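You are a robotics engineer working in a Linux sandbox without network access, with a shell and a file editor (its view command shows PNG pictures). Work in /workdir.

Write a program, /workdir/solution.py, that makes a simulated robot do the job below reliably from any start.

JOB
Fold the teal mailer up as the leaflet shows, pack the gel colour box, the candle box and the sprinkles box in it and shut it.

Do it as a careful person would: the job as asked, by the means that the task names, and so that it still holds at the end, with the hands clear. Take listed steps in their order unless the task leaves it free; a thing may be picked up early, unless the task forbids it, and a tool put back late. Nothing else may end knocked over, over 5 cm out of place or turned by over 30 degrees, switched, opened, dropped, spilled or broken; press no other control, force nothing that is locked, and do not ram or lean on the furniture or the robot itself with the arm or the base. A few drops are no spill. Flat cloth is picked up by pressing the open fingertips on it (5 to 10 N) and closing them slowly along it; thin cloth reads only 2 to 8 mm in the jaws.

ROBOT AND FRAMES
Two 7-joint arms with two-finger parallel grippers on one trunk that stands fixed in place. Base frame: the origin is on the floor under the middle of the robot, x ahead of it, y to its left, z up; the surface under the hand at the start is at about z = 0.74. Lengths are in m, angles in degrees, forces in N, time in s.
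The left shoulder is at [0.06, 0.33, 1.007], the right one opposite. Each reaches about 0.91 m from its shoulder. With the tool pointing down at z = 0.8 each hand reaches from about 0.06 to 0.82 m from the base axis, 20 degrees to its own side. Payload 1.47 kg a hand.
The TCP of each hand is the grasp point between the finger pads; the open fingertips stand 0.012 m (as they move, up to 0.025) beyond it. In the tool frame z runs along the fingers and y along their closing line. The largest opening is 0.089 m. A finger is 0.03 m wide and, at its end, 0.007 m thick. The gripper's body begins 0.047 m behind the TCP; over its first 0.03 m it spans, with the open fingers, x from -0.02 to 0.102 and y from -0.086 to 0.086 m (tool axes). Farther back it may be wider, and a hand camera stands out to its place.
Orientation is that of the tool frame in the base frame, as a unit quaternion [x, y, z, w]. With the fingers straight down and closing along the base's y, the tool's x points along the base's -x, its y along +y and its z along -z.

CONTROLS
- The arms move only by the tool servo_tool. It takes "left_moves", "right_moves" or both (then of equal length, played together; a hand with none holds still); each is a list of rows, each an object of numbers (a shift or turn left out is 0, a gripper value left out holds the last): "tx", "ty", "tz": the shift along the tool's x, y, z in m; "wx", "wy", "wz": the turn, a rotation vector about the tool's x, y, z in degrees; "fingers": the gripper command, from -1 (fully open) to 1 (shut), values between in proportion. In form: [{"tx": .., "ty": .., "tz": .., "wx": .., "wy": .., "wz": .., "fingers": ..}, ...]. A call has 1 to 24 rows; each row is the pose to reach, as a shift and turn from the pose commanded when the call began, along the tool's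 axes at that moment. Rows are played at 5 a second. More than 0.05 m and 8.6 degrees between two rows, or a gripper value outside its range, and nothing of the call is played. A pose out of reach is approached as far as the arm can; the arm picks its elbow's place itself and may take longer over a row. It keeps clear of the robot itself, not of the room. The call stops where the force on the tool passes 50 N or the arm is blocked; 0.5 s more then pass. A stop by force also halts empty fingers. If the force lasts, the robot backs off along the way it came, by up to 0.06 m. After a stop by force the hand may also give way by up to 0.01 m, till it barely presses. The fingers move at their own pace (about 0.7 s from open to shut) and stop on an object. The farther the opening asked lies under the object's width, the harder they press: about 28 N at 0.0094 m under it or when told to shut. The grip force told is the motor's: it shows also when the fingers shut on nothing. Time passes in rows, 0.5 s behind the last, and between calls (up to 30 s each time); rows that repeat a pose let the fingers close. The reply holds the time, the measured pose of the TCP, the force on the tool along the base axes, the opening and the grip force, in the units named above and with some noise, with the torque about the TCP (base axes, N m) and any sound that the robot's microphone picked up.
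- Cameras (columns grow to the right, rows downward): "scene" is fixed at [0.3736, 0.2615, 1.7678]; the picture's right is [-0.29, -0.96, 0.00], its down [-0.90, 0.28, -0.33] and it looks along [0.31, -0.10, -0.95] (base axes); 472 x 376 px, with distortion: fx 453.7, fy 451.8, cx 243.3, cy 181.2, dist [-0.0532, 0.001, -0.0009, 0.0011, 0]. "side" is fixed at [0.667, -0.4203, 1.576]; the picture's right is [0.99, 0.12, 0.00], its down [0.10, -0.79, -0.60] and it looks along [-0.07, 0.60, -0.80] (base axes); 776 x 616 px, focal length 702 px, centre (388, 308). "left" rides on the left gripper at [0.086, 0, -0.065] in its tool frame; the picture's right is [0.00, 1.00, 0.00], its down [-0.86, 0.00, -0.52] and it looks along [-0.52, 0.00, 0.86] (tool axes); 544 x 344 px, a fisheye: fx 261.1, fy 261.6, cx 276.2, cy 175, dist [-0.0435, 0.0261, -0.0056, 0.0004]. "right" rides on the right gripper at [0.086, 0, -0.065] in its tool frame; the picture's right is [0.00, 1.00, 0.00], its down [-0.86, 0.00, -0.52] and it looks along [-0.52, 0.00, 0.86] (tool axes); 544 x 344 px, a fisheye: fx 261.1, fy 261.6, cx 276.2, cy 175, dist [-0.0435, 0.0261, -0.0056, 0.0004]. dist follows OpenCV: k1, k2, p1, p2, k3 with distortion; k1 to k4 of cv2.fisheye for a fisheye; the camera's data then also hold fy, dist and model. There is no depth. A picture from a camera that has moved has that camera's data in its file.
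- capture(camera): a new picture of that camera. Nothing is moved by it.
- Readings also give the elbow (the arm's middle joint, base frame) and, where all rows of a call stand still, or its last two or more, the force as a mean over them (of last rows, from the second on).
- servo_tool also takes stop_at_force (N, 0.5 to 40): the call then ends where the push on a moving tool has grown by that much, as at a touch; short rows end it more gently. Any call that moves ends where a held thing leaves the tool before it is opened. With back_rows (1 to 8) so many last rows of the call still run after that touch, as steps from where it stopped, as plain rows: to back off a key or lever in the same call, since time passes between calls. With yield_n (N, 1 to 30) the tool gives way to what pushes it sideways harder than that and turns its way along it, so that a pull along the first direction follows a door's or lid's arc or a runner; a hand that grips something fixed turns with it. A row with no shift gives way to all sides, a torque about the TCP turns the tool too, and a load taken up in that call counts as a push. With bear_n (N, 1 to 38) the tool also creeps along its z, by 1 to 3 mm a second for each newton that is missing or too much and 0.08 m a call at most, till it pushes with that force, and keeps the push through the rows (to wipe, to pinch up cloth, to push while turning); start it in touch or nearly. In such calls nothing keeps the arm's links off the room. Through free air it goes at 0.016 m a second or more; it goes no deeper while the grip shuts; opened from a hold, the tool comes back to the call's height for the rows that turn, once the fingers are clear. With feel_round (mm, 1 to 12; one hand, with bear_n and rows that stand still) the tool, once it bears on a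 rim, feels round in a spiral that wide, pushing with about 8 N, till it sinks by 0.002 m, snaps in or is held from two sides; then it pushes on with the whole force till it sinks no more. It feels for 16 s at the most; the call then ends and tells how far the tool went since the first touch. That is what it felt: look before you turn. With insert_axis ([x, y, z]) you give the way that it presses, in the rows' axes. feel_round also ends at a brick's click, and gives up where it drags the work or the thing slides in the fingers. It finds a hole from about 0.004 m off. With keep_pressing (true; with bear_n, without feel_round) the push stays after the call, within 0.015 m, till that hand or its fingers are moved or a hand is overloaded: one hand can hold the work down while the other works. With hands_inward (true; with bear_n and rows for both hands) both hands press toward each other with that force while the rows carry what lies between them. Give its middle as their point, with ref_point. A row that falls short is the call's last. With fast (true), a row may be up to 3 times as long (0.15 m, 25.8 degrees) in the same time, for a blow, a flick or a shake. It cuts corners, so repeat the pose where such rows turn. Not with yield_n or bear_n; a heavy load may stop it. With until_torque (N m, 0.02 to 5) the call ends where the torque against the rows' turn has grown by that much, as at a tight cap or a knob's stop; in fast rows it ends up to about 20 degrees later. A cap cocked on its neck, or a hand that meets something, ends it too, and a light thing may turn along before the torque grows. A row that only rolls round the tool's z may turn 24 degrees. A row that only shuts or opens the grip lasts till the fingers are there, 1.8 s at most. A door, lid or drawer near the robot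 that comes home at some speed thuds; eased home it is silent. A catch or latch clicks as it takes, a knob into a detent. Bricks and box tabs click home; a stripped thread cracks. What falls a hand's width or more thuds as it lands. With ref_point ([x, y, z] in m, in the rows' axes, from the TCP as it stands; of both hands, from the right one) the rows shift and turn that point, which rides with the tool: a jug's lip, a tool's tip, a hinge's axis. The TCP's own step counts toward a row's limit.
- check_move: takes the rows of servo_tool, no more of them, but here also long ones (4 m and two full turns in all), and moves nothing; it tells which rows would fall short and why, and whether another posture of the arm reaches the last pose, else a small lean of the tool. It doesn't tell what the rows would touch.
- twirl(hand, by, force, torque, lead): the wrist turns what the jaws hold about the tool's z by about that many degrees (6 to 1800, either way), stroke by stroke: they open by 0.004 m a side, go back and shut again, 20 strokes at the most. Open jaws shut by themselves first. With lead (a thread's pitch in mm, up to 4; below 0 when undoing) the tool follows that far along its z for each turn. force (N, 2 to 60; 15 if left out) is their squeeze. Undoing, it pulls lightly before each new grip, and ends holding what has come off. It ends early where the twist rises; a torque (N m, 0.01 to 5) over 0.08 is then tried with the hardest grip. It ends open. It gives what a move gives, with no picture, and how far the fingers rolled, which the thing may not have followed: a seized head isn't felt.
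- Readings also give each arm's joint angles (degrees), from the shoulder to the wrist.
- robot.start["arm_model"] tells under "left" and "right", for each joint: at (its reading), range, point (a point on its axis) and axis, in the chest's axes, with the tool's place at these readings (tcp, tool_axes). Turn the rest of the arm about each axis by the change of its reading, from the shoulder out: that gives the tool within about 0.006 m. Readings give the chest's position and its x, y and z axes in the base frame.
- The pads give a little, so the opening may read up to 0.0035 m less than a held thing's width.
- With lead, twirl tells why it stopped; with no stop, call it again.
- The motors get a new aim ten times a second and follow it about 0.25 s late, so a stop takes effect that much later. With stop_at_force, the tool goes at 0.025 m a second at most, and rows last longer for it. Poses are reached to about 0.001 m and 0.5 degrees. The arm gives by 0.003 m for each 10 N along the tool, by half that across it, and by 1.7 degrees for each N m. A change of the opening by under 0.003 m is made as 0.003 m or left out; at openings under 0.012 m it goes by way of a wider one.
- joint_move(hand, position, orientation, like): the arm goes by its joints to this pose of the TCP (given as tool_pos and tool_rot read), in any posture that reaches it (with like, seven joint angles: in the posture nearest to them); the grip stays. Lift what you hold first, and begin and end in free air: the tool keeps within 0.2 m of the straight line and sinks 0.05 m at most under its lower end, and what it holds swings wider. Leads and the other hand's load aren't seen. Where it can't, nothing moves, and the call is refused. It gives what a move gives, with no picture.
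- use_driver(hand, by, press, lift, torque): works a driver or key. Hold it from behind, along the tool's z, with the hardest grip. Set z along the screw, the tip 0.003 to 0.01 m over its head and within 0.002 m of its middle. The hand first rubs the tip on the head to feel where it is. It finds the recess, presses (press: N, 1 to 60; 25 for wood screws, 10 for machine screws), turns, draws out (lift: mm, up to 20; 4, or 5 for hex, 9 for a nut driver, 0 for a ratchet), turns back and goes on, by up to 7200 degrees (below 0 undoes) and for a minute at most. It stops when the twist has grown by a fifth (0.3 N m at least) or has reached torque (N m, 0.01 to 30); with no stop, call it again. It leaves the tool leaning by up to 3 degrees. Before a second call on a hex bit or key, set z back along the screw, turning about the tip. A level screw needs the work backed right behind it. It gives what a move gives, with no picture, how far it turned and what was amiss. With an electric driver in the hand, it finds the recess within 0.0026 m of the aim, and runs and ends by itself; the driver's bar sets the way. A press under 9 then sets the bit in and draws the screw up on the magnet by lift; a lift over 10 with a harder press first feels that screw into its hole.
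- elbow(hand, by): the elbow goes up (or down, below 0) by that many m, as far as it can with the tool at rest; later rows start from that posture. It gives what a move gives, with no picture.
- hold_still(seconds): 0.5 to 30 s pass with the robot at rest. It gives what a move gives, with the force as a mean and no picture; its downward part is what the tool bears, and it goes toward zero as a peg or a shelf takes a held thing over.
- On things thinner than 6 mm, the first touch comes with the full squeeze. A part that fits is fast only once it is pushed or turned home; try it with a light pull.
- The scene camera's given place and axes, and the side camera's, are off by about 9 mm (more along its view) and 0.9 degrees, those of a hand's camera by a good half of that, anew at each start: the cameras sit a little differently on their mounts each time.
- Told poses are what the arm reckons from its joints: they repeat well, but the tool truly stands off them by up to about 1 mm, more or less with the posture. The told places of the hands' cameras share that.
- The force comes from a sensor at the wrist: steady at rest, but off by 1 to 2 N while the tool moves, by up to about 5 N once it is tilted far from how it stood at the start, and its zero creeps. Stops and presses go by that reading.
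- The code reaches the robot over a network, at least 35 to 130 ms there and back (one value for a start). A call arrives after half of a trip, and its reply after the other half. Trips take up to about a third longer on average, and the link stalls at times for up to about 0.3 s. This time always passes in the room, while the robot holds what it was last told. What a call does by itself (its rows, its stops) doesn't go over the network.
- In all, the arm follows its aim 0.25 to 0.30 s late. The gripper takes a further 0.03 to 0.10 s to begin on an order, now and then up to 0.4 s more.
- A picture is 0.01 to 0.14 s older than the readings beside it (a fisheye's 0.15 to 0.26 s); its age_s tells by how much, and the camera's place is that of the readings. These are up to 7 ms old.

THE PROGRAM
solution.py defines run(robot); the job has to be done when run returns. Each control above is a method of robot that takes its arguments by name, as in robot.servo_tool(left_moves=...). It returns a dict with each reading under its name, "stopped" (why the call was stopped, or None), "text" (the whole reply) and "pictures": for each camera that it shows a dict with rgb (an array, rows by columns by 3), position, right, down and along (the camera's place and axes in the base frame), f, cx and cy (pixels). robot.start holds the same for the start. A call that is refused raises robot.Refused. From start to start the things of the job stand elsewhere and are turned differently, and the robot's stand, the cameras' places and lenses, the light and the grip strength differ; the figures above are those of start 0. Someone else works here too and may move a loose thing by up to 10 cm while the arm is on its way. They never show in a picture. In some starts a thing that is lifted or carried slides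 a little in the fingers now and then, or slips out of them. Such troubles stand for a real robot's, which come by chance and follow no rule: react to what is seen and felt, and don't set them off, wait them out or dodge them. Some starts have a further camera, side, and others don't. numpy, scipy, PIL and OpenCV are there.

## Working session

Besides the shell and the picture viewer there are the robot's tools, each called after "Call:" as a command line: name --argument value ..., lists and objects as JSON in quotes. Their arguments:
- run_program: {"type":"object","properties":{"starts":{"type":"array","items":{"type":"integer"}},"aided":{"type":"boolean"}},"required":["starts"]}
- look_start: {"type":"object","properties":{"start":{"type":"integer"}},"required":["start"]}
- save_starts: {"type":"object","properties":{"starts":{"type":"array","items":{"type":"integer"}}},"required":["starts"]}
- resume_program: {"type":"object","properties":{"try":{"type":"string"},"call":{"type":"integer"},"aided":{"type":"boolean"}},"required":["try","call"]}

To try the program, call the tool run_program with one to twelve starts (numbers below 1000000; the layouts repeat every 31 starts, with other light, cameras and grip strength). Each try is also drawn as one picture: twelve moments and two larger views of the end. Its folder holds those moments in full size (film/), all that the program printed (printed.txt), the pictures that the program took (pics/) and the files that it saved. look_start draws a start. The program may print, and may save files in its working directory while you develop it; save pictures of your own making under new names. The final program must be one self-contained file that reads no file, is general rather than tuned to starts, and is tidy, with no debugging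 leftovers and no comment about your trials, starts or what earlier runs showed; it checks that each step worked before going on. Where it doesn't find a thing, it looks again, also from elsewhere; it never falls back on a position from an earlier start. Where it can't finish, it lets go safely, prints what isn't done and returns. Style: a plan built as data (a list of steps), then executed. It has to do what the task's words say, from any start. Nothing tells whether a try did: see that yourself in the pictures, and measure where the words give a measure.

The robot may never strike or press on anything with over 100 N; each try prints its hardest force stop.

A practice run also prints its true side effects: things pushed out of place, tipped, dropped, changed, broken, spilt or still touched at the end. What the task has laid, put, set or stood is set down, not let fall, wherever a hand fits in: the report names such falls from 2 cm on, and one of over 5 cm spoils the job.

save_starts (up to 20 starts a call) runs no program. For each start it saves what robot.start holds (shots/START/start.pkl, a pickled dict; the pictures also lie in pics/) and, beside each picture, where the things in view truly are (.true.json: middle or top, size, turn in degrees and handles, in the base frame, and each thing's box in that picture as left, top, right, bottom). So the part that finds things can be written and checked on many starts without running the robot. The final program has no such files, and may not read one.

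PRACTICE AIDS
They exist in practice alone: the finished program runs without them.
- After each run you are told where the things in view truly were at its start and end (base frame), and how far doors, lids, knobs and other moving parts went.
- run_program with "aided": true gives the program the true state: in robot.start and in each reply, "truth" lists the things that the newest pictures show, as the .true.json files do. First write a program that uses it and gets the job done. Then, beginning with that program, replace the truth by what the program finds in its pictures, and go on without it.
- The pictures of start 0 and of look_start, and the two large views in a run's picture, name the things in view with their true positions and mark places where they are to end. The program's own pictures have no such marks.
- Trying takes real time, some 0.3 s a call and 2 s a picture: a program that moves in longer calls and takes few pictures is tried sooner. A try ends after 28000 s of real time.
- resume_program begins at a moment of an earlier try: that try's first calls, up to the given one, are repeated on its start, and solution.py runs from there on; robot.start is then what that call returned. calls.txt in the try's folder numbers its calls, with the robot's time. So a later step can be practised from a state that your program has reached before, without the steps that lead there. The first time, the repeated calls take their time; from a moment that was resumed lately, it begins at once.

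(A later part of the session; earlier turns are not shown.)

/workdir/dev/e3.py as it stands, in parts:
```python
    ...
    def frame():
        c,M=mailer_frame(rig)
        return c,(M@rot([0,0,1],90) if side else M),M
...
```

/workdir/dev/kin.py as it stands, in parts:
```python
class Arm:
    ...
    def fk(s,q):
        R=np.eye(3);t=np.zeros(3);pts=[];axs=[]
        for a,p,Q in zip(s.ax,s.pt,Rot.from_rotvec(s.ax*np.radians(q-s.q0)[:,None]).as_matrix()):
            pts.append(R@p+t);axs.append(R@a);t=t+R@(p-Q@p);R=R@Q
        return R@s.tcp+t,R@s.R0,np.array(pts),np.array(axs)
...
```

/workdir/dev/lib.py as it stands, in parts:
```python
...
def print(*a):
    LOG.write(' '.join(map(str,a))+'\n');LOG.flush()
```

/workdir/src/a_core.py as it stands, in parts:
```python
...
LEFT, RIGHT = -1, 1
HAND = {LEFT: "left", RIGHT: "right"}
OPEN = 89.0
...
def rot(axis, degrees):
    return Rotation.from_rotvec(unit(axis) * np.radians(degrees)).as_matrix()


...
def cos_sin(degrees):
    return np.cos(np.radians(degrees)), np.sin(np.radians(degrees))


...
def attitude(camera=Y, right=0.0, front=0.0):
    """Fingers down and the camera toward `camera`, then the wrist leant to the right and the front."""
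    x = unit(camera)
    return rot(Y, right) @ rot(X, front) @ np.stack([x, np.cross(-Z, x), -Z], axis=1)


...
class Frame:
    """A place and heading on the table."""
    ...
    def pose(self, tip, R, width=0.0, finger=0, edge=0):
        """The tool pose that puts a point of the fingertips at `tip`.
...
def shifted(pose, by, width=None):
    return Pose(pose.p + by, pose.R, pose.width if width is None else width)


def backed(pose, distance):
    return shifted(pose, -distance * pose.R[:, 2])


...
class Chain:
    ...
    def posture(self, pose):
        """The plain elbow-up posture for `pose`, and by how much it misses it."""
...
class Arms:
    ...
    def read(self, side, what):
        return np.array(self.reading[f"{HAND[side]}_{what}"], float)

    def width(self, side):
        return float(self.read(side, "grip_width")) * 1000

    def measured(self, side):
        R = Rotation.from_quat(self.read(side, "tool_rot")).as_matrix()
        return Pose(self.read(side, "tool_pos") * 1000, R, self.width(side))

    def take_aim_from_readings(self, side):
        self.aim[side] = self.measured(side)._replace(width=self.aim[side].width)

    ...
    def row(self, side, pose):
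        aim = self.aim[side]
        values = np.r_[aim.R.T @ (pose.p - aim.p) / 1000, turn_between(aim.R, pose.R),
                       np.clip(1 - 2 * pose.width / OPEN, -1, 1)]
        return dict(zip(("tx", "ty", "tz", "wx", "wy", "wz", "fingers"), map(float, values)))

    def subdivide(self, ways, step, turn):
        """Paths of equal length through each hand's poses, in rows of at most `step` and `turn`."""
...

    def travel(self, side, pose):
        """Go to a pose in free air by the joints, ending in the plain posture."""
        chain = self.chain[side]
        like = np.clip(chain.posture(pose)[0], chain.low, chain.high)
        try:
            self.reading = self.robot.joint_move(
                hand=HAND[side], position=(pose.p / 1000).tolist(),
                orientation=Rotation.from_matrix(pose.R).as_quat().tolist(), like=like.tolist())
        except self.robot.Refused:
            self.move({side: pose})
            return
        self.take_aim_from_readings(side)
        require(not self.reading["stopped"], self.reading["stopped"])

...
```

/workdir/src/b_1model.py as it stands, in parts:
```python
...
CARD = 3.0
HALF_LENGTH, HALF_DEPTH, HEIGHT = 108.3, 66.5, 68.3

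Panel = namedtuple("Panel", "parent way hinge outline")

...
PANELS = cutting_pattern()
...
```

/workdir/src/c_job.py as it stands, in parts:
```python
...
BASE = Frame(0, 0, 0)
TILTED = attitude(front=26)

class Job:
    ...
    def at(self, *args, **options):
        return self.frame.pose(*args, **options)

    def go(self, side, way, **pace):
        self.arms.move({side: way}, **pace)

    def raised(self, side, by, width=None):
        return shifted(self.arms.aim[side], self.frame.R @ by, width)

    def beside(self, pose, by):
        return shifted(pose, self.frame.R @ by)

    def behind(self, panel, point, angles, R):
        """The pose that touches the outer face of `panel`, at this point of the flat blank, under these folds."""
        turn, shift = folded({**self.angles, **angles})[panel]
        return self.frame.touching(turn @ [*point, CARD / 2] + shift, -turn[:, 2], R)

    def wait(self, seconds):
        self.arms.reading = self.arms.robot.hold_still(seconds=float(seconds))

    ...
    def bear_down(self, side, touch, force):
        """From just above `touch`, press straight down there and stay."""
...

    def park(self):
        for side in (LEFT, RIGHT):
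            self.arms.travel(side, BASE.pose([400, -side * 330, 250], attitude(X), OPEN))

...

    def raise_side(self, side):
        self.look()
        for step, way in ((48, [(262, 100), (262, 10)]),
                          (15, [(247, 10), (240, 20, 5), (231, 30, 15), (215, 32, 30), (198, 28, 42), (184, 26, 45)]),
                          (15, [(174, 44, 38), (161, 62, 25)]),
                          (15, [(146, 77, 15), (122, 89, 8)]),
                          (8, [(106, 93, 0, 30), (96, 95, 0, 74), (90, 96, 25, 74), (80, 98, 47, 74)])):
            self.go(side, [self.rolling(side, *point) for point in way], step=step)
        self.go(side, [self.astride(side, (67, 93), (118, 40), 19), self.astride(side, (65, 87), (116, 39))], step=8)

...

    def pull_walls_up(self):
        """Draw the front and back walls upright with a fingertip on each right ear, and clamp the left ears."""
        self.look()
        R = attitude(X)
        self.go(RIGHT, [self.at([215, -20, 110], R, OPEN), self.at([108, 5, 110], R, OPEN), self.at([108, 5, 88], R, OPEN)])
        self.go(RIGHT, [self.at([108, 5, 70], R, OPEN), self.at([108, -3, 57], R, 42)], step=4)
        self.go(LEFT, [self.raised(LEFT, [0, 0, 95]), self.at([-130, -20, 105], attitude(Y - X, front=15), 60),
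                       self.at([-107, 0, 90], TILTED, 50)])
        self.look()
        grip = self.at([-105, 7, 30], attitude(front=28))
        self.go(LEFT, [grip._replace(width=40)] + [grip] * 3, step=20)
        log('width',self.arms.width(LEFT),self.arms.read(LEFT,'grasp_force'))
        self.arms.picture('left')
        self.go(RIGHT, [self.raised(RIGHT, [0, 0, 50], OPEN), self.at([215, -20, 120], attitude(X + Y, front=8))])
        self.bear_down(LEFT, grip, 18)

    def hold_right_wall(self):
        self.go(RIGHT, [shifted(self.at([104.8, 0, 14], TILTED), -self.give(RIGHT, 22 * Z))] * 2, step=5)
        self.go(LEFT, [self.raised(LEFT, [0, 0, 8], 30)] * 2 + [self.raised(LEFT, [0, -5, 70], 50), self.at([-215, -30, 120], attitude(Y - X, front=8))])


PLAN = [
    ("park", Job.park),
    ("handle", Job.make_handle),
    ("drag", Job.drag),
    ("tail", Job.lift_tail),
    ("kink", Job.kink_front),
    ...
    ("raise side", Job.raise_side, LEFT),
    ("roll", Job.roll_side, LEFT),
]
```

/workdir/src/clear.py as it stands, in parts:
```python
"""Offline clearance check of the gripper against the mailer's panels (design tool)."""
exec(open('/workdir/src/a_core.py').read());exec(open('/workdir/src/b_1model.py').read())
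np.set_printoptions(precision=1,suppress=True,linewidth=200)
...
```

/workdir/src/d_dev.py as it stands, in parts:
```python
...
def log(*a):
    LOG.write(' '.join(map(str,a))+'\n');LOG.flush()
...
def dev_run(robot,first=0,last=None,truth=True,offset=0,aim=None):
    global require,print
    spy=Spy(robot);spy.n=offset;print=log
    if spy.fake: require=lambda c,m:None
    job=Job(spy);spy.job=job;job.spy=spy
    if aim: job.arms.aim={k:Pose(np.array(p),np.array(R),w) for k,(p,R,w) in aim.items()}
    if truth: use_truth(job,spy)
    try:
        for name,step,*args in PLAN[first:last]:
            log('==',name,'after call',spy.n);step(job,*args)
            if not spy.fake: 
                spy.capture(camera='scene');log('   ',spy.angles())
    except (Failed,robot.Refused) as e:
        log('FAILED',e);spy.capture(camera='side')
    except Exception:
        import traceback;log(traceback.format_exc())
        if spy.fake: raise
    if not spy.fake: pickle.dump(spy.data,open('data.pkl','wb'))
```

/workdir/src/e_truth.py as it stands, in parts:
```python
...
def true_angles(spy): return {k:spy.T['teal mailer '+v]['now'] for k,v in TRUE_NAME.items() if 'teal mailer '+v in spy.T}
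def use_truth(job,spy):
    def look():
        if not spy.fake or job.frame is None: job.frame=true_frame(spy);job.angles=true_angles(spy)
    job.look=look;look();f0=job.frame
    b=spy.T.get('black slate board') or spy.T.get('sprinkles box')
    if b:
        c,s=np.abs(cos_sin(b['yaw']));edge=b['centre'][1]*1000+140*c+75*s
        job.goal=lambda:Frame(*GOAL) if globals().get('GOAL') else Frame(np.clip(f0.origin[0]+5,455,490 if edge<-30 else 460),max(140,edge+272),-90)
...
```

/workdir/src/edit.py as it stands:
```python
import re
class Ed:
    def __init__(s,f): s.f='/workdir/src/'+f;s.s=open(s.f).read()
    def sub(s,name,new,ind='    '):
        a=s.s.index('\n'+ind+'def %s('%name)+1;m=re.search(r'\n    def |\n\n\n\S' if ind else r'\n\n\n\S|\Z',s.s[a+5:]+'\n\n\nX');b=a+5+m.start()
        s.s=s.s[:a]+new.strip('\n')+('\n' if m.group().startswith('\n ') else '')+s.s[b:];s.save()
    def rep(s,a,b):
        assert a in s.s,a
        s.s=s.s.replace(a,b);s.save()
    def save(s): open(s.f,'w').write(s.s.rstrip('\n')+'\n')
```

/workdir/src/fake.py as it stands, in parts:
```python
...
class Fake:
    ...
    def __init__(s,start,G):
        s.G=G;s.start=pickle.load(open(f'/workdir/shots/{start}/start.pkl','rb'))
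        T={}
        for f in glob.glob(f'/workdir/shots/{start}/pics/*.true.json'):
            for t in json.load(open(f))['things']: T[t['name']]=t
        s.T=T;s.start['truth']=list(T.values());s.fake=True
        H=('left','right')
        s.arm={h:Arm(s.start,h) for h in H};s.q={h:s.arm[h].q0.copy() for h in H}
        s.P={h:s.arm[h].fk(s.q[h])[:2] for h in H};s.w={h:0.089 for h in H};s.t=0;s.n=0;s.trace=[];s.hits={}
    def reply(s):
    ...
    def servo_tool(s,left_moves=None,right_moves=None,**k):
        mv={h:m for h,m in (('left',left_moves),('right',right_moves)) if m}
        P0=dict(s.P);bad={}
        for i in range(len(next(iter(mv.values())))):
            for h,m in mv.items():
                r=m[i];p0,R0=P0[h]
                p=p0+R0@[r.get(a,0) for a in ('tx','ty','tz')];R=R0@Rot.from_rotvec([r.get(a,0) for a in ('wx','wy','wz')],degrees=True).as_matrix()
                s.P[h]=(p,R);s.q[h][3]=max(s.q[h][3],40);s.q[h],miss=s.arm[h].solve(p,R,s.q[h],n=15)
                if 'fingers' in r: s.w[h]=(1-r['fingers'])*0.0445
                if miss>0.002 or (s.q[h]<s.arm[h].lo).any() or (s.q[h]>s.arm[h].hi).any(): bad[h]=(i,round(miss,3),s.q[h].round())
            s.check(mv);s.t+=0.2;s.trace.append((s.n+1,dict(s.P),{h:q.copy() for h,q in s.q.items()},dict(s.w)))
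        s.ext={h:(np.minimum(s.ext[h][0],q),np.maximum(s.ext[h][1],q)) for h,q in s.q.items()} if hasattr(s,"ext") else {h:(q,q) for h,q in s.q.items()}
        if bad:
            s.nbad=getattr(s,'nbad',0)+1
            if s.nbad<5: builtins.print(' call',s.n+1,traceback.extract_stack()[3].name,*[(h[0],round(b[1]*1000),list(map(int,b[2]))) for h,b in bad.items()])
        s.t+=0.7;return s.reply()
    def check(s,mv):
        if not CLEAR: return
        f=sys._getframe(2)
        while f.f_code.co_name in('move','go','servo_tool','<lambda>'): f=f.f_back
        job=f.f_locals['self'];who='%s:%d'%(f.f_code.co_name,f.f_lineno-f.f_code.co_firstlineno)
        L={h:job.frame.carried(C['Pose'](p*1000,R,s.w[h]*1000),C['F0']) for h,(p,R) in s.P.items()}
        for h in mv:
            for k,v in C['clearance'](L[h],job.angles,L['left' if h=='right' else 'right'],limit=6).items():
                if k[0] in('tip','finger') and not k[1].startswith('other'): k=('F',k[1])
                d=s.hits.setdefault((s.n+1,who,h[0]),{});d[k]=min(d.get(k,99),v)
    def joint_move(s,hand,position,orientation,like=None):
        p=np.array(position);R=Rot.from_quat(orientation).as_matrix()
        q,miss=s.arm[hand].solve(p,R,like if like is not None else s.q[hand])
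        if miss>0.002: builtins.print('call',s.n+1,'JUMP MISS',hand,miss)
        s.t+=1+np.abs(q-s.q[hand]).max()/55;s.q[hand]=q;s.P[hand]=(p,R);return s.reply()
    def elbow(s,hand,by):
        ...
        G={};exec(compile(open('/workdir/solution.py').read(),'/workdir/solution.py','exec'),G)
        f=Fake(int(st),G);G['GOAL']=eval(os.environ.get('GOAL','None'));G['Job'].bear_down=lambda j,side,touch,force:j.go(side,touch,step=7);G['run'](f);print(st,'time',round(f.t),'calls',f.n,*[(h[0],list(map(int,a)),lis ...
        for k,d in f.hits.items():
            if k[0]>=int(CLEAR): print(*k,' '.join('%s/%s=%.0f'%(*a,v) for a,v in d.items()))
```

```bash
cd /workdir/src; cat > /tmp/p.py <<'E'
from edit import Ed
e=Ed('c_job.py')
e.rep("TILTED = attitude(front=26)","TILTED, HOLDING = attitude(front=26), attitude(-Y, front=8)")
e.rep('''    def park(self):''','''    def turn_hand(self, side, R):
        """Go up and aside into free air and take a new attitude there, in the arm's plain posture."""
        spot, aim = [side * 290, -20, 200], self.arms.aim[side]
        self.go(side, self.at(spot, self.frame.R.T @ aim.R, aim.width))
        self.arms.travel(side, self.at(spot, R, aim.width))

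    def clamp(self, side, force):
        """Pinch what stands upright at this side of the floor, from above, and bear on it."""
        grip = self.at([side * 105, 2, 30], HOLDING)
        self.go(side, [shifted(grip, 65 * Z, 50)])
        self.look()
        grip = self.at([side * 105, 2, 30], HOLDING)
        self.go(side, [grip._replace(width=40)] + [grip] * 3, step=20)
        log('width',self.arms.width(side),self.arms.read(side,'grasp_force'))
        self.bear_down(side, grip, force)

    def let_go(self, side):
        self.arms.take_aim_from_readings(side)
        self.go(side, [self.raised(side, [0, 0, 0], 35)] * 2 + [self.raised(side, [0, -5, 80], 35)])

    def park(self):''')
e.sub('pull_walls_up','''
    def pull_walls_up(self):
        """Draw the front and back walls upright with a fingertip on each right ear, and clamp the left ears."""
        self.look()
        R = attitude(X)
        self.go(RIGHT, [self.at([215, -20, 110], R, OPEN), self.at([108, 5, 110], R, OPEN), self.at([108, 5, 88], R, OPEN)])
        self.go(RIGHT, [self.at([108, 5, 70], R, OPEN), self.at([108, -3, 57], R, 42)], step=4)
        self.go(LEFT, self.raised(LEFT, [0, 0, 105]))
        self.turn_hand(LEFT, HOLDING)
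        self.clamp(LEFT, 18)
        self.go(RIGHT, self.raised(RIGHT, [0, 0, 50], OPEN))
''')
e.sub('hold_right_wall','''
    def hold_right_wall(self):
        self.let_go(RIGHT)
        self.turn_hand(RIGHT, HOLDING)
        self.clamp(RIGHT, 18)
        self.let_go(LEFT)
''')
e.rep('''    def raise_side(self, side):
        self.look()
''','''    def raise_side(self, side):
        self.turn_hand(side, attitude(front=12))
        self.look()
''')
e.rep('''        self.arms.take_aim_from_readings(side)
        self.go(side, [self.raised(side, [0, 0, 0], 35)] * 2 + [self.raised(side, [0, -5, 80], 35)])''',
'''        here = self.arms.measured(side)._replace(width=self.arms.aim[side].width)
        self.go(side, [here] + [here._replace(width=35)] * 2 + [shifted(here, self.frame.R @ [0, -5, 80], 35)])''')
e=Ed('fake.py')
e.rep("            s.check(mv);","            s.arms();s.check(mv);")
e.rep("    def check(s,mv):",'''    def arms(s):
        L=[]
        for h in s.q:
            p,R,P,_=s.arm[h].fk(s.q[h]);P=np.r_[P[3:5],[p-R[:,2]*.27,p-R[:,2]*.08]];L.append(np.concatenate([np.linspace(a,b,10) for a,b in zip(P,P[1:])]))
        d=np.linalg.norm(L[0][:,None]-L[1],axis=-1).min()*1000
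        if d<140:
            w=s.who();s.near[w]=min(s.near.get(w,999),int(d))
    def who(s): return [f.name for f in traceback.extract_stack()][3]+str(s.G.get('STEP',''))
    def check(s,mv):''')
e.rep("s.hits={}","s.hits={};s.near={}")
e.rep("        s.t+=1+np.abs(q-s.q[hand]).max()/55;","""        path=np.array([s.arm[hand].fk(x)[0] for x in np.linspace(s.q[hand],q,15)]);dev=path-np.linspace(path[0],path[-1],15)
        if os.environ.get('SWING'): builtins.print(' swing',s.who(),hand,np.int32(dev.min(0)*1000),np.int32(dev.max(0)*1000),np.int32(s.q[hand]),np.int32(q))
        s.t+=1+np.abs(q-s.q[hand]).max()/55;""")
e.rep("        for k,d in f.hits.items():","        if f.near: print('  near',f.near)\n        for k,d in f.hits.items():")
e=Ed('d_dev.py')
e.rep("""        for name,step,*args in PLAN[first:last]:
            log('==',name,""","""        for STEP,(name,step,*args) in list(enumerate(PLAN))[first:last]:
            log('==',STEP,name,""")
e.rep("global require,print","global require,print,STEP")
E
PYTHONPATH=. python3 /tmp/p.py; ./mk 0,None; SWING=1 python3 fake.py 14; for g in "(455,295,-90)" "(490,140,-90)" "(455,140,-90)" "(490,250,-90)"; do GOAL=$g python3 fake.py 14; done
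```

```text
 swing park0 left [0 0 0] [16 10  4] [  27   -5    1  109    0   76 -150] [  0 -26   0 136   0  70   0]
 swing park0 right [-7 -1  0] [ 0  4 54] [-104  -28   88  108   29   74  155] [  0 -26   0 136   0  70   0]
 swing make_handle1 left [0 0 0] [7 0 6] [  0 -26   0 136   0  70   0] [ -1   1   0 133   0  44   1]
 swing pull_walls_up14 left [0 0 0] [0 0 0] [-18  -7   2 125   5  63  70] [-14 -14   0 135   2  52 163]
 call 87 pull_walls_up ('l', 0, [-5, -1, 17, 141, -2, 33, 193])
 call 88 pull_walls_up ('l', 0, [-5, 9, 16, 143, -10, 22, 200])
 call 89 pull_walls_up ('l', 0, [-5, 9, 16, 143, -10, 22, 200])
 swing raise_side15 right [0 0 0] [0 0 0] [ 48  -3 -24 123  -1  59 114] [ 25 -10   0 134  -7  45  30]
 swing hold_right_wall17 right [ 0  0 -4] [123 158  24] [-39  30  94 119 118 -60 -96] [  25   -9    0  129   -4   52 -152]
 call 112 hold_right_wall ('l', 0, [-7, -4, 19, 141, 0, 36, 192])
 swing raise_side18 left [0 0 0] [0 0 0] [-16 -14   2 135   3  52 163] [-15 -17   0 139   4  47 -17]
14 time 299 calls 127 ('l', [-38, -17, -31, 125, -69, -10, -106], [56, 22, 28, 159, 135, 63, 199]) ('r', [-44, -3, -37, 63, -52, -66, -129], [62, 72, 94, 142, 118, 63, 125])
14 time 302 calls 127 ('l', [-52, -36, -10, 117, -1, -14, -147], [11, 26, 31, 174, 142, 66, 167]) ('r', [-8, 9, -101, 56, -21, -31, -119], [144, 77, 51, 133, 65, 69, 127])
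 call 87 pull_walls_up ('l', 0, [-5, -1, 17, 141, -2, 33, 193])
 call 88 pull_walls_up ('l', 0, [-5, 9, 16, 143, -10, 22, 200])
 call 89 pull_walls_up ('l', 0, [-5, 9, 16, 143, -10, 22, 200])
 call 112 hold_right_wall ('l', 0, [-7, -4, 19, 141, 0, 36, 192])
14 time 299 calls 127 ('l', [-38, -17, -31, 125, -69, -10, -106], [56, 22, 28, 159, 135, 63, 199]) ('r', [-44, -3, -37, 63, -52, -66, -129], [62, 72, 94, 142, 118, 63, 125])
 call 87 pull_walls_up ('l', 0, [-7, -8, 21, 147, 2, 32, 191])
 call 88 pull_walls_up ('l', 0, [-9, 3, 21, 150, -8, 20, 199])
 call 89 pull_walls_up ('l', 0, [-9, 3, 21, 150, -8, 20, 199])
 call 112 hold_right_wall ('l', 0, [-9, -11, 23, 147, 4, 35, 190])
14 time 300 calls 127 ('l', [-30, -25, -36, 131, -79, -8, -128], [60, 19, 26, 165, 155, 63, 199]) ('r', [-47, -10, -42, 76, -81, -69, -126], [68, 67, 104, 147, 114, 61, 128])
 call 88 pull_walls_up ('l', 0, [-18, 7, 14, 144, -3, 21, 179])
 call 89 pull_walls_up ('l', 0, [-18, 7, 14, 144, -3, 21, 179])
 call 112 hold_right_wall ('l', 0, [-20, 0, 16, 144, 1, 28, 176])
14 time 301 calls 127 ('l', [-48, -26, -20, 116, -96, -6, -130], [27, 27, 22, 167, 137, 65, 178]) ('r', [-20, 9, -104, 47, -21, -32, -124], [141, 81, 58, 133, 63, 65, 124])
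```

```bash
cd /workdir/src; ./rs 039_start14 95 14 20
```

```text
(no output)
```

Call:
resume_program --try "039_start14" --call 95 --aided true

```text
start 14: the program ran to its end; ended at 310 s after 47 calls; force stops 0; side effects: prize box right side is still touched; prize box right inner is still touched; prize box left side is still touched; prize box left roll is still touched; prize box left inner is still touched; picture: runs/041_start14/film.png
truly, at the start (base frame, m): teal mailer middle [0.506, 0.13, 0.741], turned -87.0 degrees; gel colour box middle [0.45, -0.387, 0.757], turned 148.0 degrees; teal mailer inside top [0.51, 0.13, 0.743], turned -87.0 degrees; candle box middle [0.552, -0.234, 0.757], turned 149.0 degrees; sprinkles box middle [0.501, -0.31, 0.758], turned 142.0 degrees; black slate board middle [0.501, -0.31, 0.744], turned 146.0 degrees; teal mailer front wall middle [0.406, 0.124, 0.741], turned to 0.0 degrees (shut 90.0, open 0.0); teal mailer right front ear middle [0.415, -0.011, 0.741], turned to -0.0 degrees (shut 90.0, open 0.0); teal mailer right outer wall middle [0.515, -0.012, 0.741], turned to 0.0 degrees (shut 90.0, open 0.0); teal mailer back wall middle [0.607, 0.136, 0.741], turned to -0.0 degrees (shut 90.0, open 0.0); teal mailer left front ear middle [0.399, 0.259, 0.741], turned to -0.0 degrees (shut 90.0, open 0.0); teal mailer right wall top middle [0.517, -0.05, 0.741], turned to 0.0 degrees (shut 90.0, open 0.0); teal mailer left outer wall middle [0.498, 0.272, 0.741], turned to 0.0 degrees (shut 90.0, open 0.0); teal mailer right back ear middle [0.613, 0.001, 0.741], turned to 0.0 degrees (shut 90.0, open 0.0); teal mailer right inner wall middle [0.519, -0.086, 0.741], turned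 to 0.0 degrees (shut 90.0, open 0.0); teal mailer left wall top middle [0.495, 0.309, 0.741], turned to 0.0 degrees (shut 90.0, open 0.0)
truly, at the end (base frame, m): teal mailer middle [0.475, 0.165, 0.741], turned -87.0 degrees; gel colour box middle [0.45, -0.387, 0.757], turned 148.0 degrees; teal mailer inside top [0.479, 0.166, 0.743], turned -87.0 degrees; candle box middle [0.552, -0.234, 0.757], turned 149.0 degrees; sprinkles box middle [0.501, -0.31, 0.758], turned 142.0 degrees; teal mailer left inner wall middle [0.47, 0.267, 0.777], turned to 99.7 degrees (shut 90.0, open 0.0); teal mailer left outer wall middle [0.47, 0.274, 0.776], turned to 89.7 degrees (shut 90.0, open 0.0); teal mailer right wall top middle [0.479, 0.06, 0.81], turned to 80.1 degrees (shut 90.0, open 0.0); teal mailer right inner wall middle [0.479, 0.064, 0.777], turned to 100.2 degrees (shut 90.0, open 0.0); teal mailer right outer wall middle [0.48, 0.057, 0.776], turned to 89.7 degrees (shut 90.0, open 0.0); teal mailer left front ear middle [0.433, 0.269, 0.775], turned to 89.6 degrees (shut 90.0, open 0.0); teal mailer left wall top middle [0.47, 0.27, 0.81], turned to 80.4 degrees (shut 90.0, open 0.0); teal mailer right front ear middle [0.442, 0.059, 0.775], turned to 89.6 degrees (shut 90.0, open 0.0); teal mailer right back ear middle [0.515, 0.062, 0.774], turned to 89.6 degrees (shut 90.0, open 0.0); teal mailer left back ear middle [0.506, 0.272, 0.774], turned to 89.6 degrees (shut 90.0, open 0.0); teal mailer right lid wing middle [0.547, 0.046, 0.876], turned to -0.8 degrees (shut 90.0, open 0.0)
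truly, parts that move: teal mailer front wall turns from 90 (shut) to 0 (open) degrees: 0 at the start, 0 to 88.2 on the way, 88.2 at the end; teal mailer right front ear turns from 90 (shut) to 0 (open) degrees: -0 at the start, -0 to 90.5 on the way, 89.6 at the end; teal mailer right outer wall turns from 90 (shut) to 0 (open) degrees: 0 at the start, 0 to 90.4 on the way, 89.7 at the end; teal mailer back wall turns from 90 (shut) to 0 (open) degrees: -0 at the start, -0 to 90.6 on the way, 90.6 at the end; teal mailer left front ear turns from 90 (shut) to 0 (open) degrees: -0 at the start, -0 to 90.2 on the way, 89.6 at the end; teal mailer right wall top turns from 90 (shut) to 0 (open) degrees: 0 at the start, 0 to 80.2 on the way, 80.1 at the end; teal mailer left outer wall turns from 90 (shut) to 0 (open) degrees: 0 at the start, 0 to 90.4 on the way, 89.7 at the end; teal mailer right back ear turns from 90 (shut) to 0 (open) degrees: 0 at the start, 0 to 91.2 on the way, 89.6 at the end
```

```bash
cd /workdir/src; ./lg 041_start14 95 200 140; ./jl 041_start14 left 95 110; tail -1 ../runs/041_start14/log.txt
```

```text
#96 t226 pull_walls_up:4 m475,162,741/-88/0 bw=65 fw=70 lbe=88 lfe=88 lwt=4 rbe=90 rfe=90 rwt=4 L -1,-1,24 R -1,0,0
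#97 t228 pull_walls_up:5 bw=90 fw=86 rbe=91 L -1,0,23 R 0,0,4
#98 t230 pull_walls_up:6 riw=29 L 0,0,0 R 0,0,5
#99 t232 turn_hand:3 bw=89 L 0,0,0 R -1,0,4
#100 t235 J turn_hand:4 L 0,0,0 R 0,0,4
#101 t238 clamp:3 L 0,0,0 R 0,0,5
#102 t240 clamp:6 m475,163,742/-88/0 lbe=89 lfe=89 liw=19 L 1,0,0 R 0,0,5
width 3.0 25.2
#103 t242 bear_down:3 m475,163,741/-88/0 lbe=88 lfe=88 L 2,-6,20 R 0,0,4
#104 t243 pull_walls_up:9 m477,162,741/-87/0 bw=90 fw=87 lbe=89 lfe=89 rbe=90 rfe=89 L 2,-3,18 R 1,-1,0
#106 t245 turn_hand:3 m477,162,742/-87/0 lfe=88 L 1,-2,17 R 0,0,0
#107 t248 J turn_hand:4 m477,163,742/-87/0 L 2,-1,16 R 0,-1,0
#108 t249 raise_side:8 L 1,-2,16 R 0,-1,0
#109 t252 raise_side:8 m477,163,741/-87/0 lfe=89 riw=58 row=8 rwt=14 L 1,-1,16 R 5,0,0
#110 t253 raise_side:8 m476,165,741/-88/0 lbe=90 lfe=90 riw=56 row=34 rwt=15 L 0,0,14 R 5,-1,0
#111 t255 raise_side:8 riw=39 row=71 rwt=9 L -1,0,14 R 1,0,0
#112 t258 raise_side:8 rfe=90 riw=45 row=90 rwt=12 L -1,-1,14 R 3,-1,1
#113 t260 raise_side:9 riw=64 rwt=17 L -1,0,14 R 2,-1,2
#115 t262 roll_side:1 m475,165,741/-88/0 riw=127 rwt=45 L 0,0,14 R -5,2,8
#116 t264 roll_side:6 riw=123 rwt=55 L 0,0,13 R -2,-2,12
#117 t266 roll_side:8 riw=119 rwt=60 L 0,0,14 R -5,1,17
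note tab [101.8 2.9] [ 90.4 150.9 270. ] w 9.1 5
#118 t267 roll_side:8 riw=112 rwt=68 L 0,1,13 R -7,3,22
note tab [101.9 2.1] [ 90.1 157.6 270.1] w 9.5 5
#119 t268 roll_side:8 riw=100 rwt=80 L 0,0,13 R -9,5,25 heard: click, click
note tab [101.9 0.7] [ 89.7 169.9 270. ] w 9.5 5
#121 t271 let_go:2 riw=99 L 0,1,13 R 0,-1,0
#122 t272 turn_hand:3 fw=88 L -1,-1,15 R 0,-1,0
#123 t276 J turn_hand:4 L 0,-1,14 R 0,-1,0
#124 t279 clamp:3 riw=100 L 0,-1,13 R 0,0,0
#125 t282 clamp:6 L 0,0,12 R 2,0,2
width 9.5 27.6
#126 t283 bear_down:3 L 0,2,11 R 4,-1,14
#127 t284 bear_down:8 L 0,1,11 R 3,-1,17
#128 t286 let_go:2 m475,165,742/-88/0 bw=91 lbe=88 lfe=88 L 0,0,0 R 3,0,16
#130 t289 turn_hand:3 L 0,0,0 R 3,-1,18
#131 t294 J turn_hand:4 L 0,0,0 R 3,-2,17
#132 t295 raise_side:8 L 0,0,0 R 2,-1,15
#133 t298 raise_side:8 m475,165,741/-88/0 liw=60 low=6 lwt=15 L -4,1,1 R 2,0,15
#134 t299 raise_side:8 liw=55 low=37 L -4,0,2 R 3,0,16
#135 t301 raise_side:8 m475,165,742/-87/0 lbe=89 liw=37 low=73 lwt=10 L -1,0,0 R 3,-1,14
#136 t303 raise_side:8 lbe=90 lfe=90 liw=46 low=90 lwt=12 L -2,-1,1 R 3,0,15
#137 t304 raise_side:9 m475,165,741/-87/0 liw=65 lwt=17 L -1,1,2 R 2,0,14
#139 t307 roll_side:1 liw=127 lwt=44 L 2,-1,8 R 2,0,14
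#140 t308 roll_side:6 liw=123 lwt=55 L -1,0,11 R 2,-1,15
#141 t310 roll_side:8 liw=100 lwt=80 L -2,7,23 R 1,0,12 heard: click, click
note tab [101.6 0.7] [ 89.7 170.1 269.8] w 9.5 5
96 pull_walls_up:4 -1 13 14 140 2 25 102 | 176 320 1280
98 pull_walls_up:6 -3 -1 15 138 8 42 99 | 105 319 1301
99 turn_hand:3 -17 -11 -3 129 5 64 70 | 55 332 1305
100 turn_hand:4 -21 -18 2 138 4 53 161 | 20 312 1301
101 clamp:3 -60 -15 71 144 22 35 175 | 74 252 1294
102 clamp:6 -97 -17 110 146 35 24 166 | 120 231 1282
    bw=91 fw=88 lbe=90 lfe=90 liw=100 low=90 lwt=80 rbe=90 rfe=90 riw=100 row=90 rwt=80
```

```bash
cd /workdir; ls runs/041_start14/film runs/041_start14/pics | head -50; ls v; cat shots/14/pics/*scene*.true.json | head -c 2500
```

```text
runs/041_start14/film:
00_222s.png
01_222s.png
02_235s.png
03_243s.png
04_258s.png
05_260s.png
06_283s.png
07_286s.png
08_303s.png
09_304s.png
10_310s.png
11_310s.png

runs/041_start14/pics:
119_scene.json
119_scene.png
130_scene.json
130_scene.png
140_scene.json
140_scene.png
146_scene.json
146_scene.png
156_scene.json
156_scene.png
166_scene.json
166_scene.png
170_scene.json
170_scene.png
a.png
{"time_s": 0.0, "things": [{"name": "teal mailer", "centre": [0.506, 0.13, 0.741], "size": [0.216, 0.133, 0.003], "yaw": -87.0, "tilt": 0, "foot_top_z": [0.74, 0.743], "box": [211, 198, 259, 277]}, {"name": "gel colour box", "centre": [0.45, -0.387, 0.757], "size": [0.095, 0.05, 0.018], "yaw": 148.0, "tilt": 0, "foot_top_z": [0.748, 0.766], "box": [289, 81, 320, 110]}, {"name": "teal mailer inside", "top": [0.51, 0.13, 0.743], "size": [0.172, 0.106], "yaw": -87.0}, {"name": "candle box", "centre": [0.552, -0.234, 0.757], "size": [0.09, 0.046, 0.019], "yaw": 149.0, "tilt": 0, "foot_top_z": [0.748, 0.767], "box": [248, 112, 277, 141]}, {"name": "sprinkles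 box", "centre": [0.501, -0.31, 0.758], "size": [0.08, 0.052, 0.02], "yaw": 142.0, "tilt": 0, "foot_top_z": [0.748, 0.768], "box": [271, 96, 297, 124]}, {"name": "black slate board", "centre": [0.501, -0.31, 0.744], "size": [0.15, 0.28, 0.008], "yaw": 146.0, "tilt": 0, "foot_top_z": [0.74, 0.748], "box": [237, 74, 329, 152]}, {"name": "teal mailer front wall", "centre": [0.406, 0.124, 0.741], "moves": "turns", "axis": [-0.06, 1.0, 0.0], "pivot": [0.44, 0.126, 0.741], "now": 0.0, "shut_open": [90.0, 0.0], "box": [255, 248, 277, 282]}, {"name": "teal mailer right front ear", "centre": [0.415, -0.011, 0.741], "handles": [[0.421, -0.035, 0.741]], "moves": "turns", "axis": [-1.0, -0.06, 0.0], "pivot": [0.411, 0.019, 0.741], "now": -0.0, "shut_open": [90.0, 0.0]}, {"name": "teal mailer right outer wall", "centre": [0.515, -0.012, 0.741], "moves": "turns", "axis": [-1.0, -0.06, 0.0], "pivot": [0.513, 0.022, 0.741], "now": 0.0, "shut_open": [90.0, 0.0], "box": [230, 177, 258, 201]}, {"name": "teal mailer back wall", "centre": [0.607, 0.136, 0.741], "moves": "turns", "axis": [0.06, -1.0, 0.0], "pivot": [0.573, 0.134, 0.741], "now": -0.0, "shut_open": [90.0, 0.0], "box": [190, 193, 229, 264]}, {"name": "teal mailer left front ear", "centre": [0.399, 0.259, 0.741], "handles": [[0.402, 0.283, 0.741]], "moves": "turns", "axis": [1.0, 0.06, 0.0], "pivot": [0.399, 0.229, 0.741], "now": -0.0, "shut_open": [90.0, 0.0], "box": [250, 276, 276, 302]}, {"name": "teal mailer right wall top", "centre": [0.517, -0.05, 0.741], "moves": "turns", "axis": [-1.0, -0.06, 0.0], "pivot": [0.517, -0.046, 0.741], "now": 0.0, "shut_open": [90.0, 0.0], "box": [236, 176, 259, 183]}, {"name": "teal mailer left outer wall", "centre": [0.498, 0.272, 0.741], "moves": "turns", "axis": [1.0, 0.06, 0.0], "pivot":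 [0.5, 0.238, 0.741], "now": 0.0, "shut
```

View /workdir/runs/041_start14/film.png

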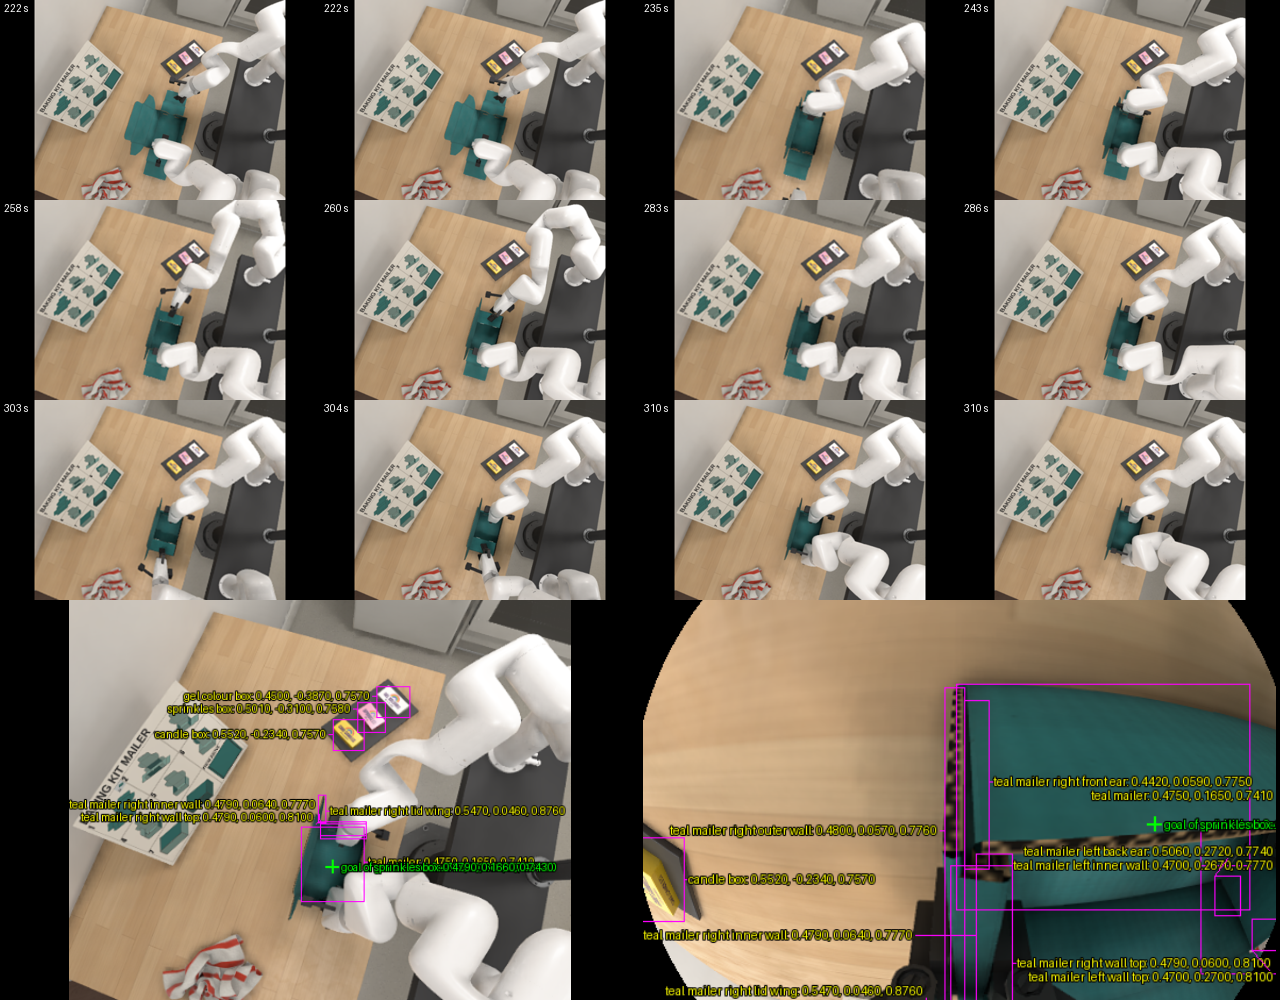

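```bash
cd /workdir/src; cat > /tmp/p.py <<'E'
from edit import Ed
e=Ed('a_core.py')
e.rep('''    def travel(self, side, pose):''','''    def feel(self, side, pose, force):
        """Go slowly toward `pose`, and tell whether the hand met this force on the way."""
        rows = [self.row(side, between) for between in self.subdivide({side: [pose]}, 3, 3)[side]]
        self.reading = self.robot.servo_tool(**{HAND[side] + "_moves": rows}, stop_at_force=force)
        self.heard += self.reading["text"]
        self.aim[side] = pose
        for side in HAND if self.reading["stopped"] else ():
            self.take_aim_from_readings(side)
        return bool(self.reading["stopped"])

    def travel(self, side, pose):''')
e=Ed('b_1model.py')
e.rep('''Panel = namedtuple(''','''SIZES = {"gel colour box": (95, 50, 18), "candle box": (90, 46, 19), "sprinkles box": (80, 52, 20)}

Panel = namedtuple(''')
e=Ed('c_job.py')
e.sub('clamp','''
    def clamp(self, side, force, y=2, R=HOLDING):
        """Pinch what stands upright at this side of the floor, from above, and bear on it."""
        self.go(side, backed(self.at([side * 105, y, 30], R, 50), 65))
        self.look()
        grip = self.at([side * 105, y, 30], R)
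        self.go(side, [grip._replace(width=40)] + [grip] * 3, step=20)
        log('width',self.arms.width(side),self.arms.read(side,'grasp_force'))
        self.bear_down(side, grip, force)
''')
e.sub('let_go','''
    def let_go(self, side):
        here = self.arms.measured(side)._replace(width=35)
        self.go(side, [here._replace(width=self.arms.aim[side].width), here, here, backed(here, 85)])
''')
e.rep('''

PLAN = [''','''
    def clear_hands(self):
        for side in (LEFT, RIGHT):
            self.let_go(side)
        self.turn_hand(LEFT, attitude(-X, right=-55))

    def pack(self, name, place):
        """Put a box in the middle, or beside the middle and push it on toward that side."""
        _, width, _ = SIZES[name]
        self.go(RIGHT, BASE.pose([480, -150, 160], attitude(Y - X), 80))
        item, foot = self.find(name)
        outward = self.outward(RIGHT, item.origin)
        R = attitude(X, right=8)
        if item.R[:, 0] @ rot(Z, 75) @ outward < 0:
            R = rot(Z, 180) @ R
        grip = item.pose([0, 0, foot + 7], R, width)
        self.go(RIGHT, [shifted(grip, 70 * Z, 80), grip._replace(width=80)], step=30)
        self.go(RIGHT, [grip._replace(width=width - 12)] * 2)
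        log('width',self.arms.width(RIGHT),self.arms.read(RIGHT,'grasp_force'))
        self.look()
        rest = self.at([place * 24, 4, CARD + 7], HOLDING, width)._replace(width=width - 12)
        self.go(RIGHT, [self.raised(RIGHT, 85 * Z), shifted(rest, 90 * Z), shifted(rest, 8 * Z)], step=30, carrying=True)
        log('note feel',self.arms.feel(RIGHT, shifted(rest, -4 * Z), 3),self.arms.aim[RIGHT].p-rest.p,self.arms.reading['stopped'])
        self.go(RIGHT, [self.raised(RIGHT, 0 * Z, width + 5)] * 2 + [self.raised(RIGHT, 30 * Z, width + 5)], step=15)
        if place:
            clear = 24 - width / 2 - 14
            self.go(RIGHT, [self.at([place * x, 4, z], HOLDING) for x, z in ((clear, 38), (clear, 38), (clear, 11))], step=20)
            self.go(RIGHT, [self.at([place * x, 4, 11], HOLDING) for x in (27, 18)], step=8)
        self.go(RIGHT, self.at([0, 0, 110], HOLDING, 50))

    def pinch_lid(self):
        self.look()
        grip = self.at([-78, HALF_DEPTH, 157], attitude(-X, right=-55))
        self.go(LEFT, [backed(grip, 90)._replace(width=50), grip._replace(width=40)] + [grip] * 3, step=20)
        log('width',self.arms.width(LEFT),self.arms.read(LEFT,'grasp_force'))

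    def fold_flap(self):
        def push(angle):
            R = attitude(right=40, front=np.interp(angle, [0, 90, 165], [-12, 8, 26]))
            return self.behind("flap", [30, 264.5 + np.interp(angle, [0, 90], [48, 42])], {"flap": angle}, R)

        self.go(RIGHT, self.at([150, -50, 130], HOLDING))
        self.turn_hand(RIGHT, attitude(right=40, front=-12))
        self.look()
        start = self.beside(push(0), 14 * Y)
        self.go(RIGHT, [self.beside(start, [200, 10, 20]), start])
        for a in range(0,166,33): self.go(RIGHT, [push(max(a-11*k,0)) for k in (2,1,0)])
        self.wait(5)
        self.go(RIGHT, [push(a) for a in (145, 125, 105, 85)] + [self.beside(push(85), [120, -20, 40])])

    def fold_wing(self, side):
        wing, R = ("wing", side), attitude(right=side * 65)

        def push(angle):
            return self.behind(wing, [side * (96.3 + np.interp(angle, [0, 90], [42, 36])), 195], {wing: angle}, R)

        self.turn_hand(side, R)
        self.look()
        start = self.beside(push(0), 14 * Y)
        self.go(side, [self.beside(start, [side * 90, 0, 30]), start])
        for a in range(0,161,32): self.go(side, [push(max(a-16*k,0)) for k in (1,0)])
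        self.wait(3)
        self.go(side, [push(a) for a in (135, 115, 95)] + [self.beside(push(95), [side * 70, 0, 20])])

    def hold_beside_wing(self):
        R = attitude(-Y, front=20)
        self.turn_hand(RIGHT, R)
        self.go(RIGHT, self.at([150, -60, 110], R, 50))
        self.clamp(RIGHT, 10, -22, R)
        self.let_go(LEFT)

    def on_crease(self, angle, press):
        """The left fingertips on the crease between lid and flap, with the lid shut this far."""
        c, s = cos_sin(angle)
        return self.at([-30, HALF_DEPTH - 129.7 * s, CARD + HEIGHT + 129.7 * c - press], attitude(right=-12))

    def shut(self):
        self.turn_hand(LEFT, attitude(right=-12))
        self.look()
        self.go(LEFT, [self.beside(self.on_crease(0, 0), [-150, 0, 40]), self.on_crease(0, -30), self.on_crease(0, -8)])
        self.let_go(RIGHT)
        R = attitude(right=60, front=25)
        self.go(RIGHT, self.at([190, -80, 130], attitude(-Y, front=20), 0))
        self.turn_hand(RIGHT, R)
        self.go(LEFT, self.on_crease(0, 2), step=4)
        for a in range(10,61,10): self.go(LEFT, [self.on_crease(a-k, 2) for k in (5,0)])
        self.go(RIGHT, [self.at([200, -110, 110], R), self.at([50, -110, 88], R)])
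        self.go(RIGHT, self.behind("flap", [50, 308], {"lid": 60, "flap": 116}, R), step=8)
        for a in (65,70,73): self.go(LEFT, self.on_crease(a, 2),step=4)
        self.go(RIGHT, [self.raised(RIGHT, [0, -40, 0]), self.raised(RIGHT, [150, -40, 40])], step=20)
        for a in (78,83,88,91,93): self.go(LEFT, self.on_crease(a, 2),step=4)
        self.wait(3)
        self.go(LEFT, self.raised(LEFT, 15 * Z), step=5)
        self.go(LEFT, self.raised(LEFT, 100 * Z), step=15)
        self.wait(3)


PLAN = [''')
e.rep('''    ("roll", Job.roll_side, LEFT),
''','''    ("roll", Job.roll_side, LEFT),
    ("clear", Job.clear_hands),
    ("pack", Job.pack, "gel colour box", LEFT),
    ("pack", Job.pack, "candle box", RIGHT),
    ("pack", Job.pack, "sprinkles box", 0),
    ("pinch lid", Job.pinch_lid),
    ("flap", Job.fold_flap),
    ("wing", Job.fold_wing, RIGHT),
    ("hold", Job.hold_beside_wing),
    ("wing", Job.fold_wing, LEFT),
    ("shut", Job.shut),
''')
e=Ed('e_truth.py')
e.rep("    job.look=look;","""    job.find=lambda n:(Frame(*np.array(spy.T[n]['centre'][:2])*1000,spy.T[n]['yaw']),spy.T[n]['foot_top_z'][0]*1000-740)
    job.look=look;""")
e.rep("def use_truth(job,spy):","""def use_truth(job,spy):
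    if spy.fake and globals().get('TRAY'):
        job.frame=Frame(*TRAY);job.angles={k:90 for k in PANELS if k[0] in('wall','ear','outer','top','inner')}""")
e=Ed('fake.py')
e.rep("G['GOAL']=","G['TRAY']=eval(os.environ.get('TRAY','None'));G['GOAL']=")
E
PYTHONPATH=. python3 /tmp/p.py; ./mk 21,None; for g in "(475,165,-90)" "(455,295,-90)" "(455,140,-90)"; do TRAY=$g python3 fake.py 14; done;  TRAY="(475,165,-90)" CLEAR=1 python3 fake.py 14 | grep -v "pack" | cut -c1-200
```

```text
 call 1 pack ('r', 0, [-76, -49, 83, 121, 51, 75, 211])
 call 2 pack ('r', 0, [-80, -44, 79, 142, 52, 55, 178])
 call 4 pack ('r', 0, [-78, -56, 107, 96, 53, 65, 202])
 call 5 pack ('r', 0, [-88, -68, 118, 77, 57, 63, 207])
14 time 180 calls 99 ('l', [-44, -19, -53, 101, 0, 34, -332], [27, 33, 19, 149, 66, 110, 5]) ('r', [-101, -69, -10, 70, -41, -6, -138], [39, 36, 124, 163, 168, 74, 215])
  near {'pack21': 16, 'pack22': 9, 'pack23': 9, 'pinch_lid24': 23}
 call 1 pack ('r', 0, [-76, -49, 83, 121, 51, 75, 211])
 call 2 pack ('r', 0, [-80, -44, 79, 142, 52, 55, 178])
 call 4 pack ('r', 0, [-75, -57, 106, 96, 53, 66, 209])
 call 5 pack ('r', 18, [-117, -78, 170, 25, 3, 73, 240])
14 time 188 calls 100 ('l', [-54, -24, -51, 73, 0, 39, -339], [27, 45, 16, 154, 61, 126, -11]) ('r', [-143, -78, -8, 19, -31, -1, -119], [65, 56, 172, 147, 187, 83, 247])
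  near {'pack21': 36, 'pack22': 3, 'pack23': 17, 'pinch_lid24': 39}
 call 1 pack ('r', 0, [-76, -49, 83, 121, 51, 75, 211])
 call 2 pack ('r', 0, [-80, -44, 79, 142, 52, 55, 178])
 call 4 pack ('r', 0, [-75, -55, 106, 99, 53, 64, 202])
 call 5 pack ('r', 0, [-82, -65, 116, 88, 58, 60, 203])
14 time 179 calls 99 ('l', [-43, -22, -59, 109, 0, 33, -332], [34, 29, 22, 151, 66, 107, 7]) ('r', [-100, -65, -1, 80, -45, -5, -141], [34, 29, 122, 170, 168, 76, 215])
  near {'pack21': 33, 'pack22': 25, 'pack23': 25, 'pinch_lid24': 37}Traceback (most recent call last):
  File "/workdir/src/fake.py", line 75, in <module>
    f=Fake(int(st),G);G['TRAY']=eval(os.environ.get('TRAY','None'));G['GOAL']=eval(os.environ.get('GOAL','None'));G['Job'].bear_down=lambda j,side,touch,force:j.go(side,touch,step=7);G['run'](f);print(st,'time',round(f.t),'calls',f.n,*[(h[0],list(map(int,a)),list(map(int,b))) for h,(a,b) in f.ext.items()])
                                                                                                                                                                                       ~~~~~~~~^^^
  File "/workdir/solution.py", line 826, in run
    def run(robot): dev_run(robot,21,None)
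                    ~~~~~~~^^^^^^^^^^^^^^^
  File "/workdir/solution.py", line 788, in dev_run
    log('==',STEP,name,'after call',spy.n);step(job,*args)
                                           ~~~~^^^^^^^^^^^
  File "/workdir/solution.py", line 620, in pack
    log('note feel',self.arms.feel(RIGHT, shifted(rest, -4 * Z), 3),self.arms.aim[RIGHT].p-rest.p,self.arms.reading['stopped'])
                    ~~~~~~~~~~~~~~^^^^^^^^^^^^^^^^^^^^^^^^^^^^^^^^^
  File "/workdir/solution.py", line 236, in feel
    self.reading = self.robot.servo_tool(**{HAND[side] + "_moves": rows}, stop_at_force=force)
                   ~~~~~~~~~~~~~~~~~~~~~^^^^^^^^^^^^^^^^^^^^^^^^^^^^^^^^^^^^^^^^^^^^^^^^^^^^^^
  File "/workdir/solution.py", line 764, in servo_tool
    def servo_tool(s,**k): return s.note(s.r.servo_tool(**k),'')
                                         ~~~~~~~~~~~~~~^^^^^
  File "/workdir/src/fake.py", line 35, in servo_tool
    s.arms();s.check(mv);s.t+=0.2;s.trace.append((s.n+1,dict(s.P),{h:q.copy() for h,q in s.q.items()},dict(s.w)))
             ~~~~~~~^^^^
  File "/workdir/src/fake.py", line 54, in check
    L={h:job.frame.carried(C['Pose'](p*1000,R,s.w[h]*1000),C['F0']) for h,(p,R) in s.P.items()}
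         ^^^^^^^^^
AttributeError: 'Arms' object has no attribute 'frame'
```

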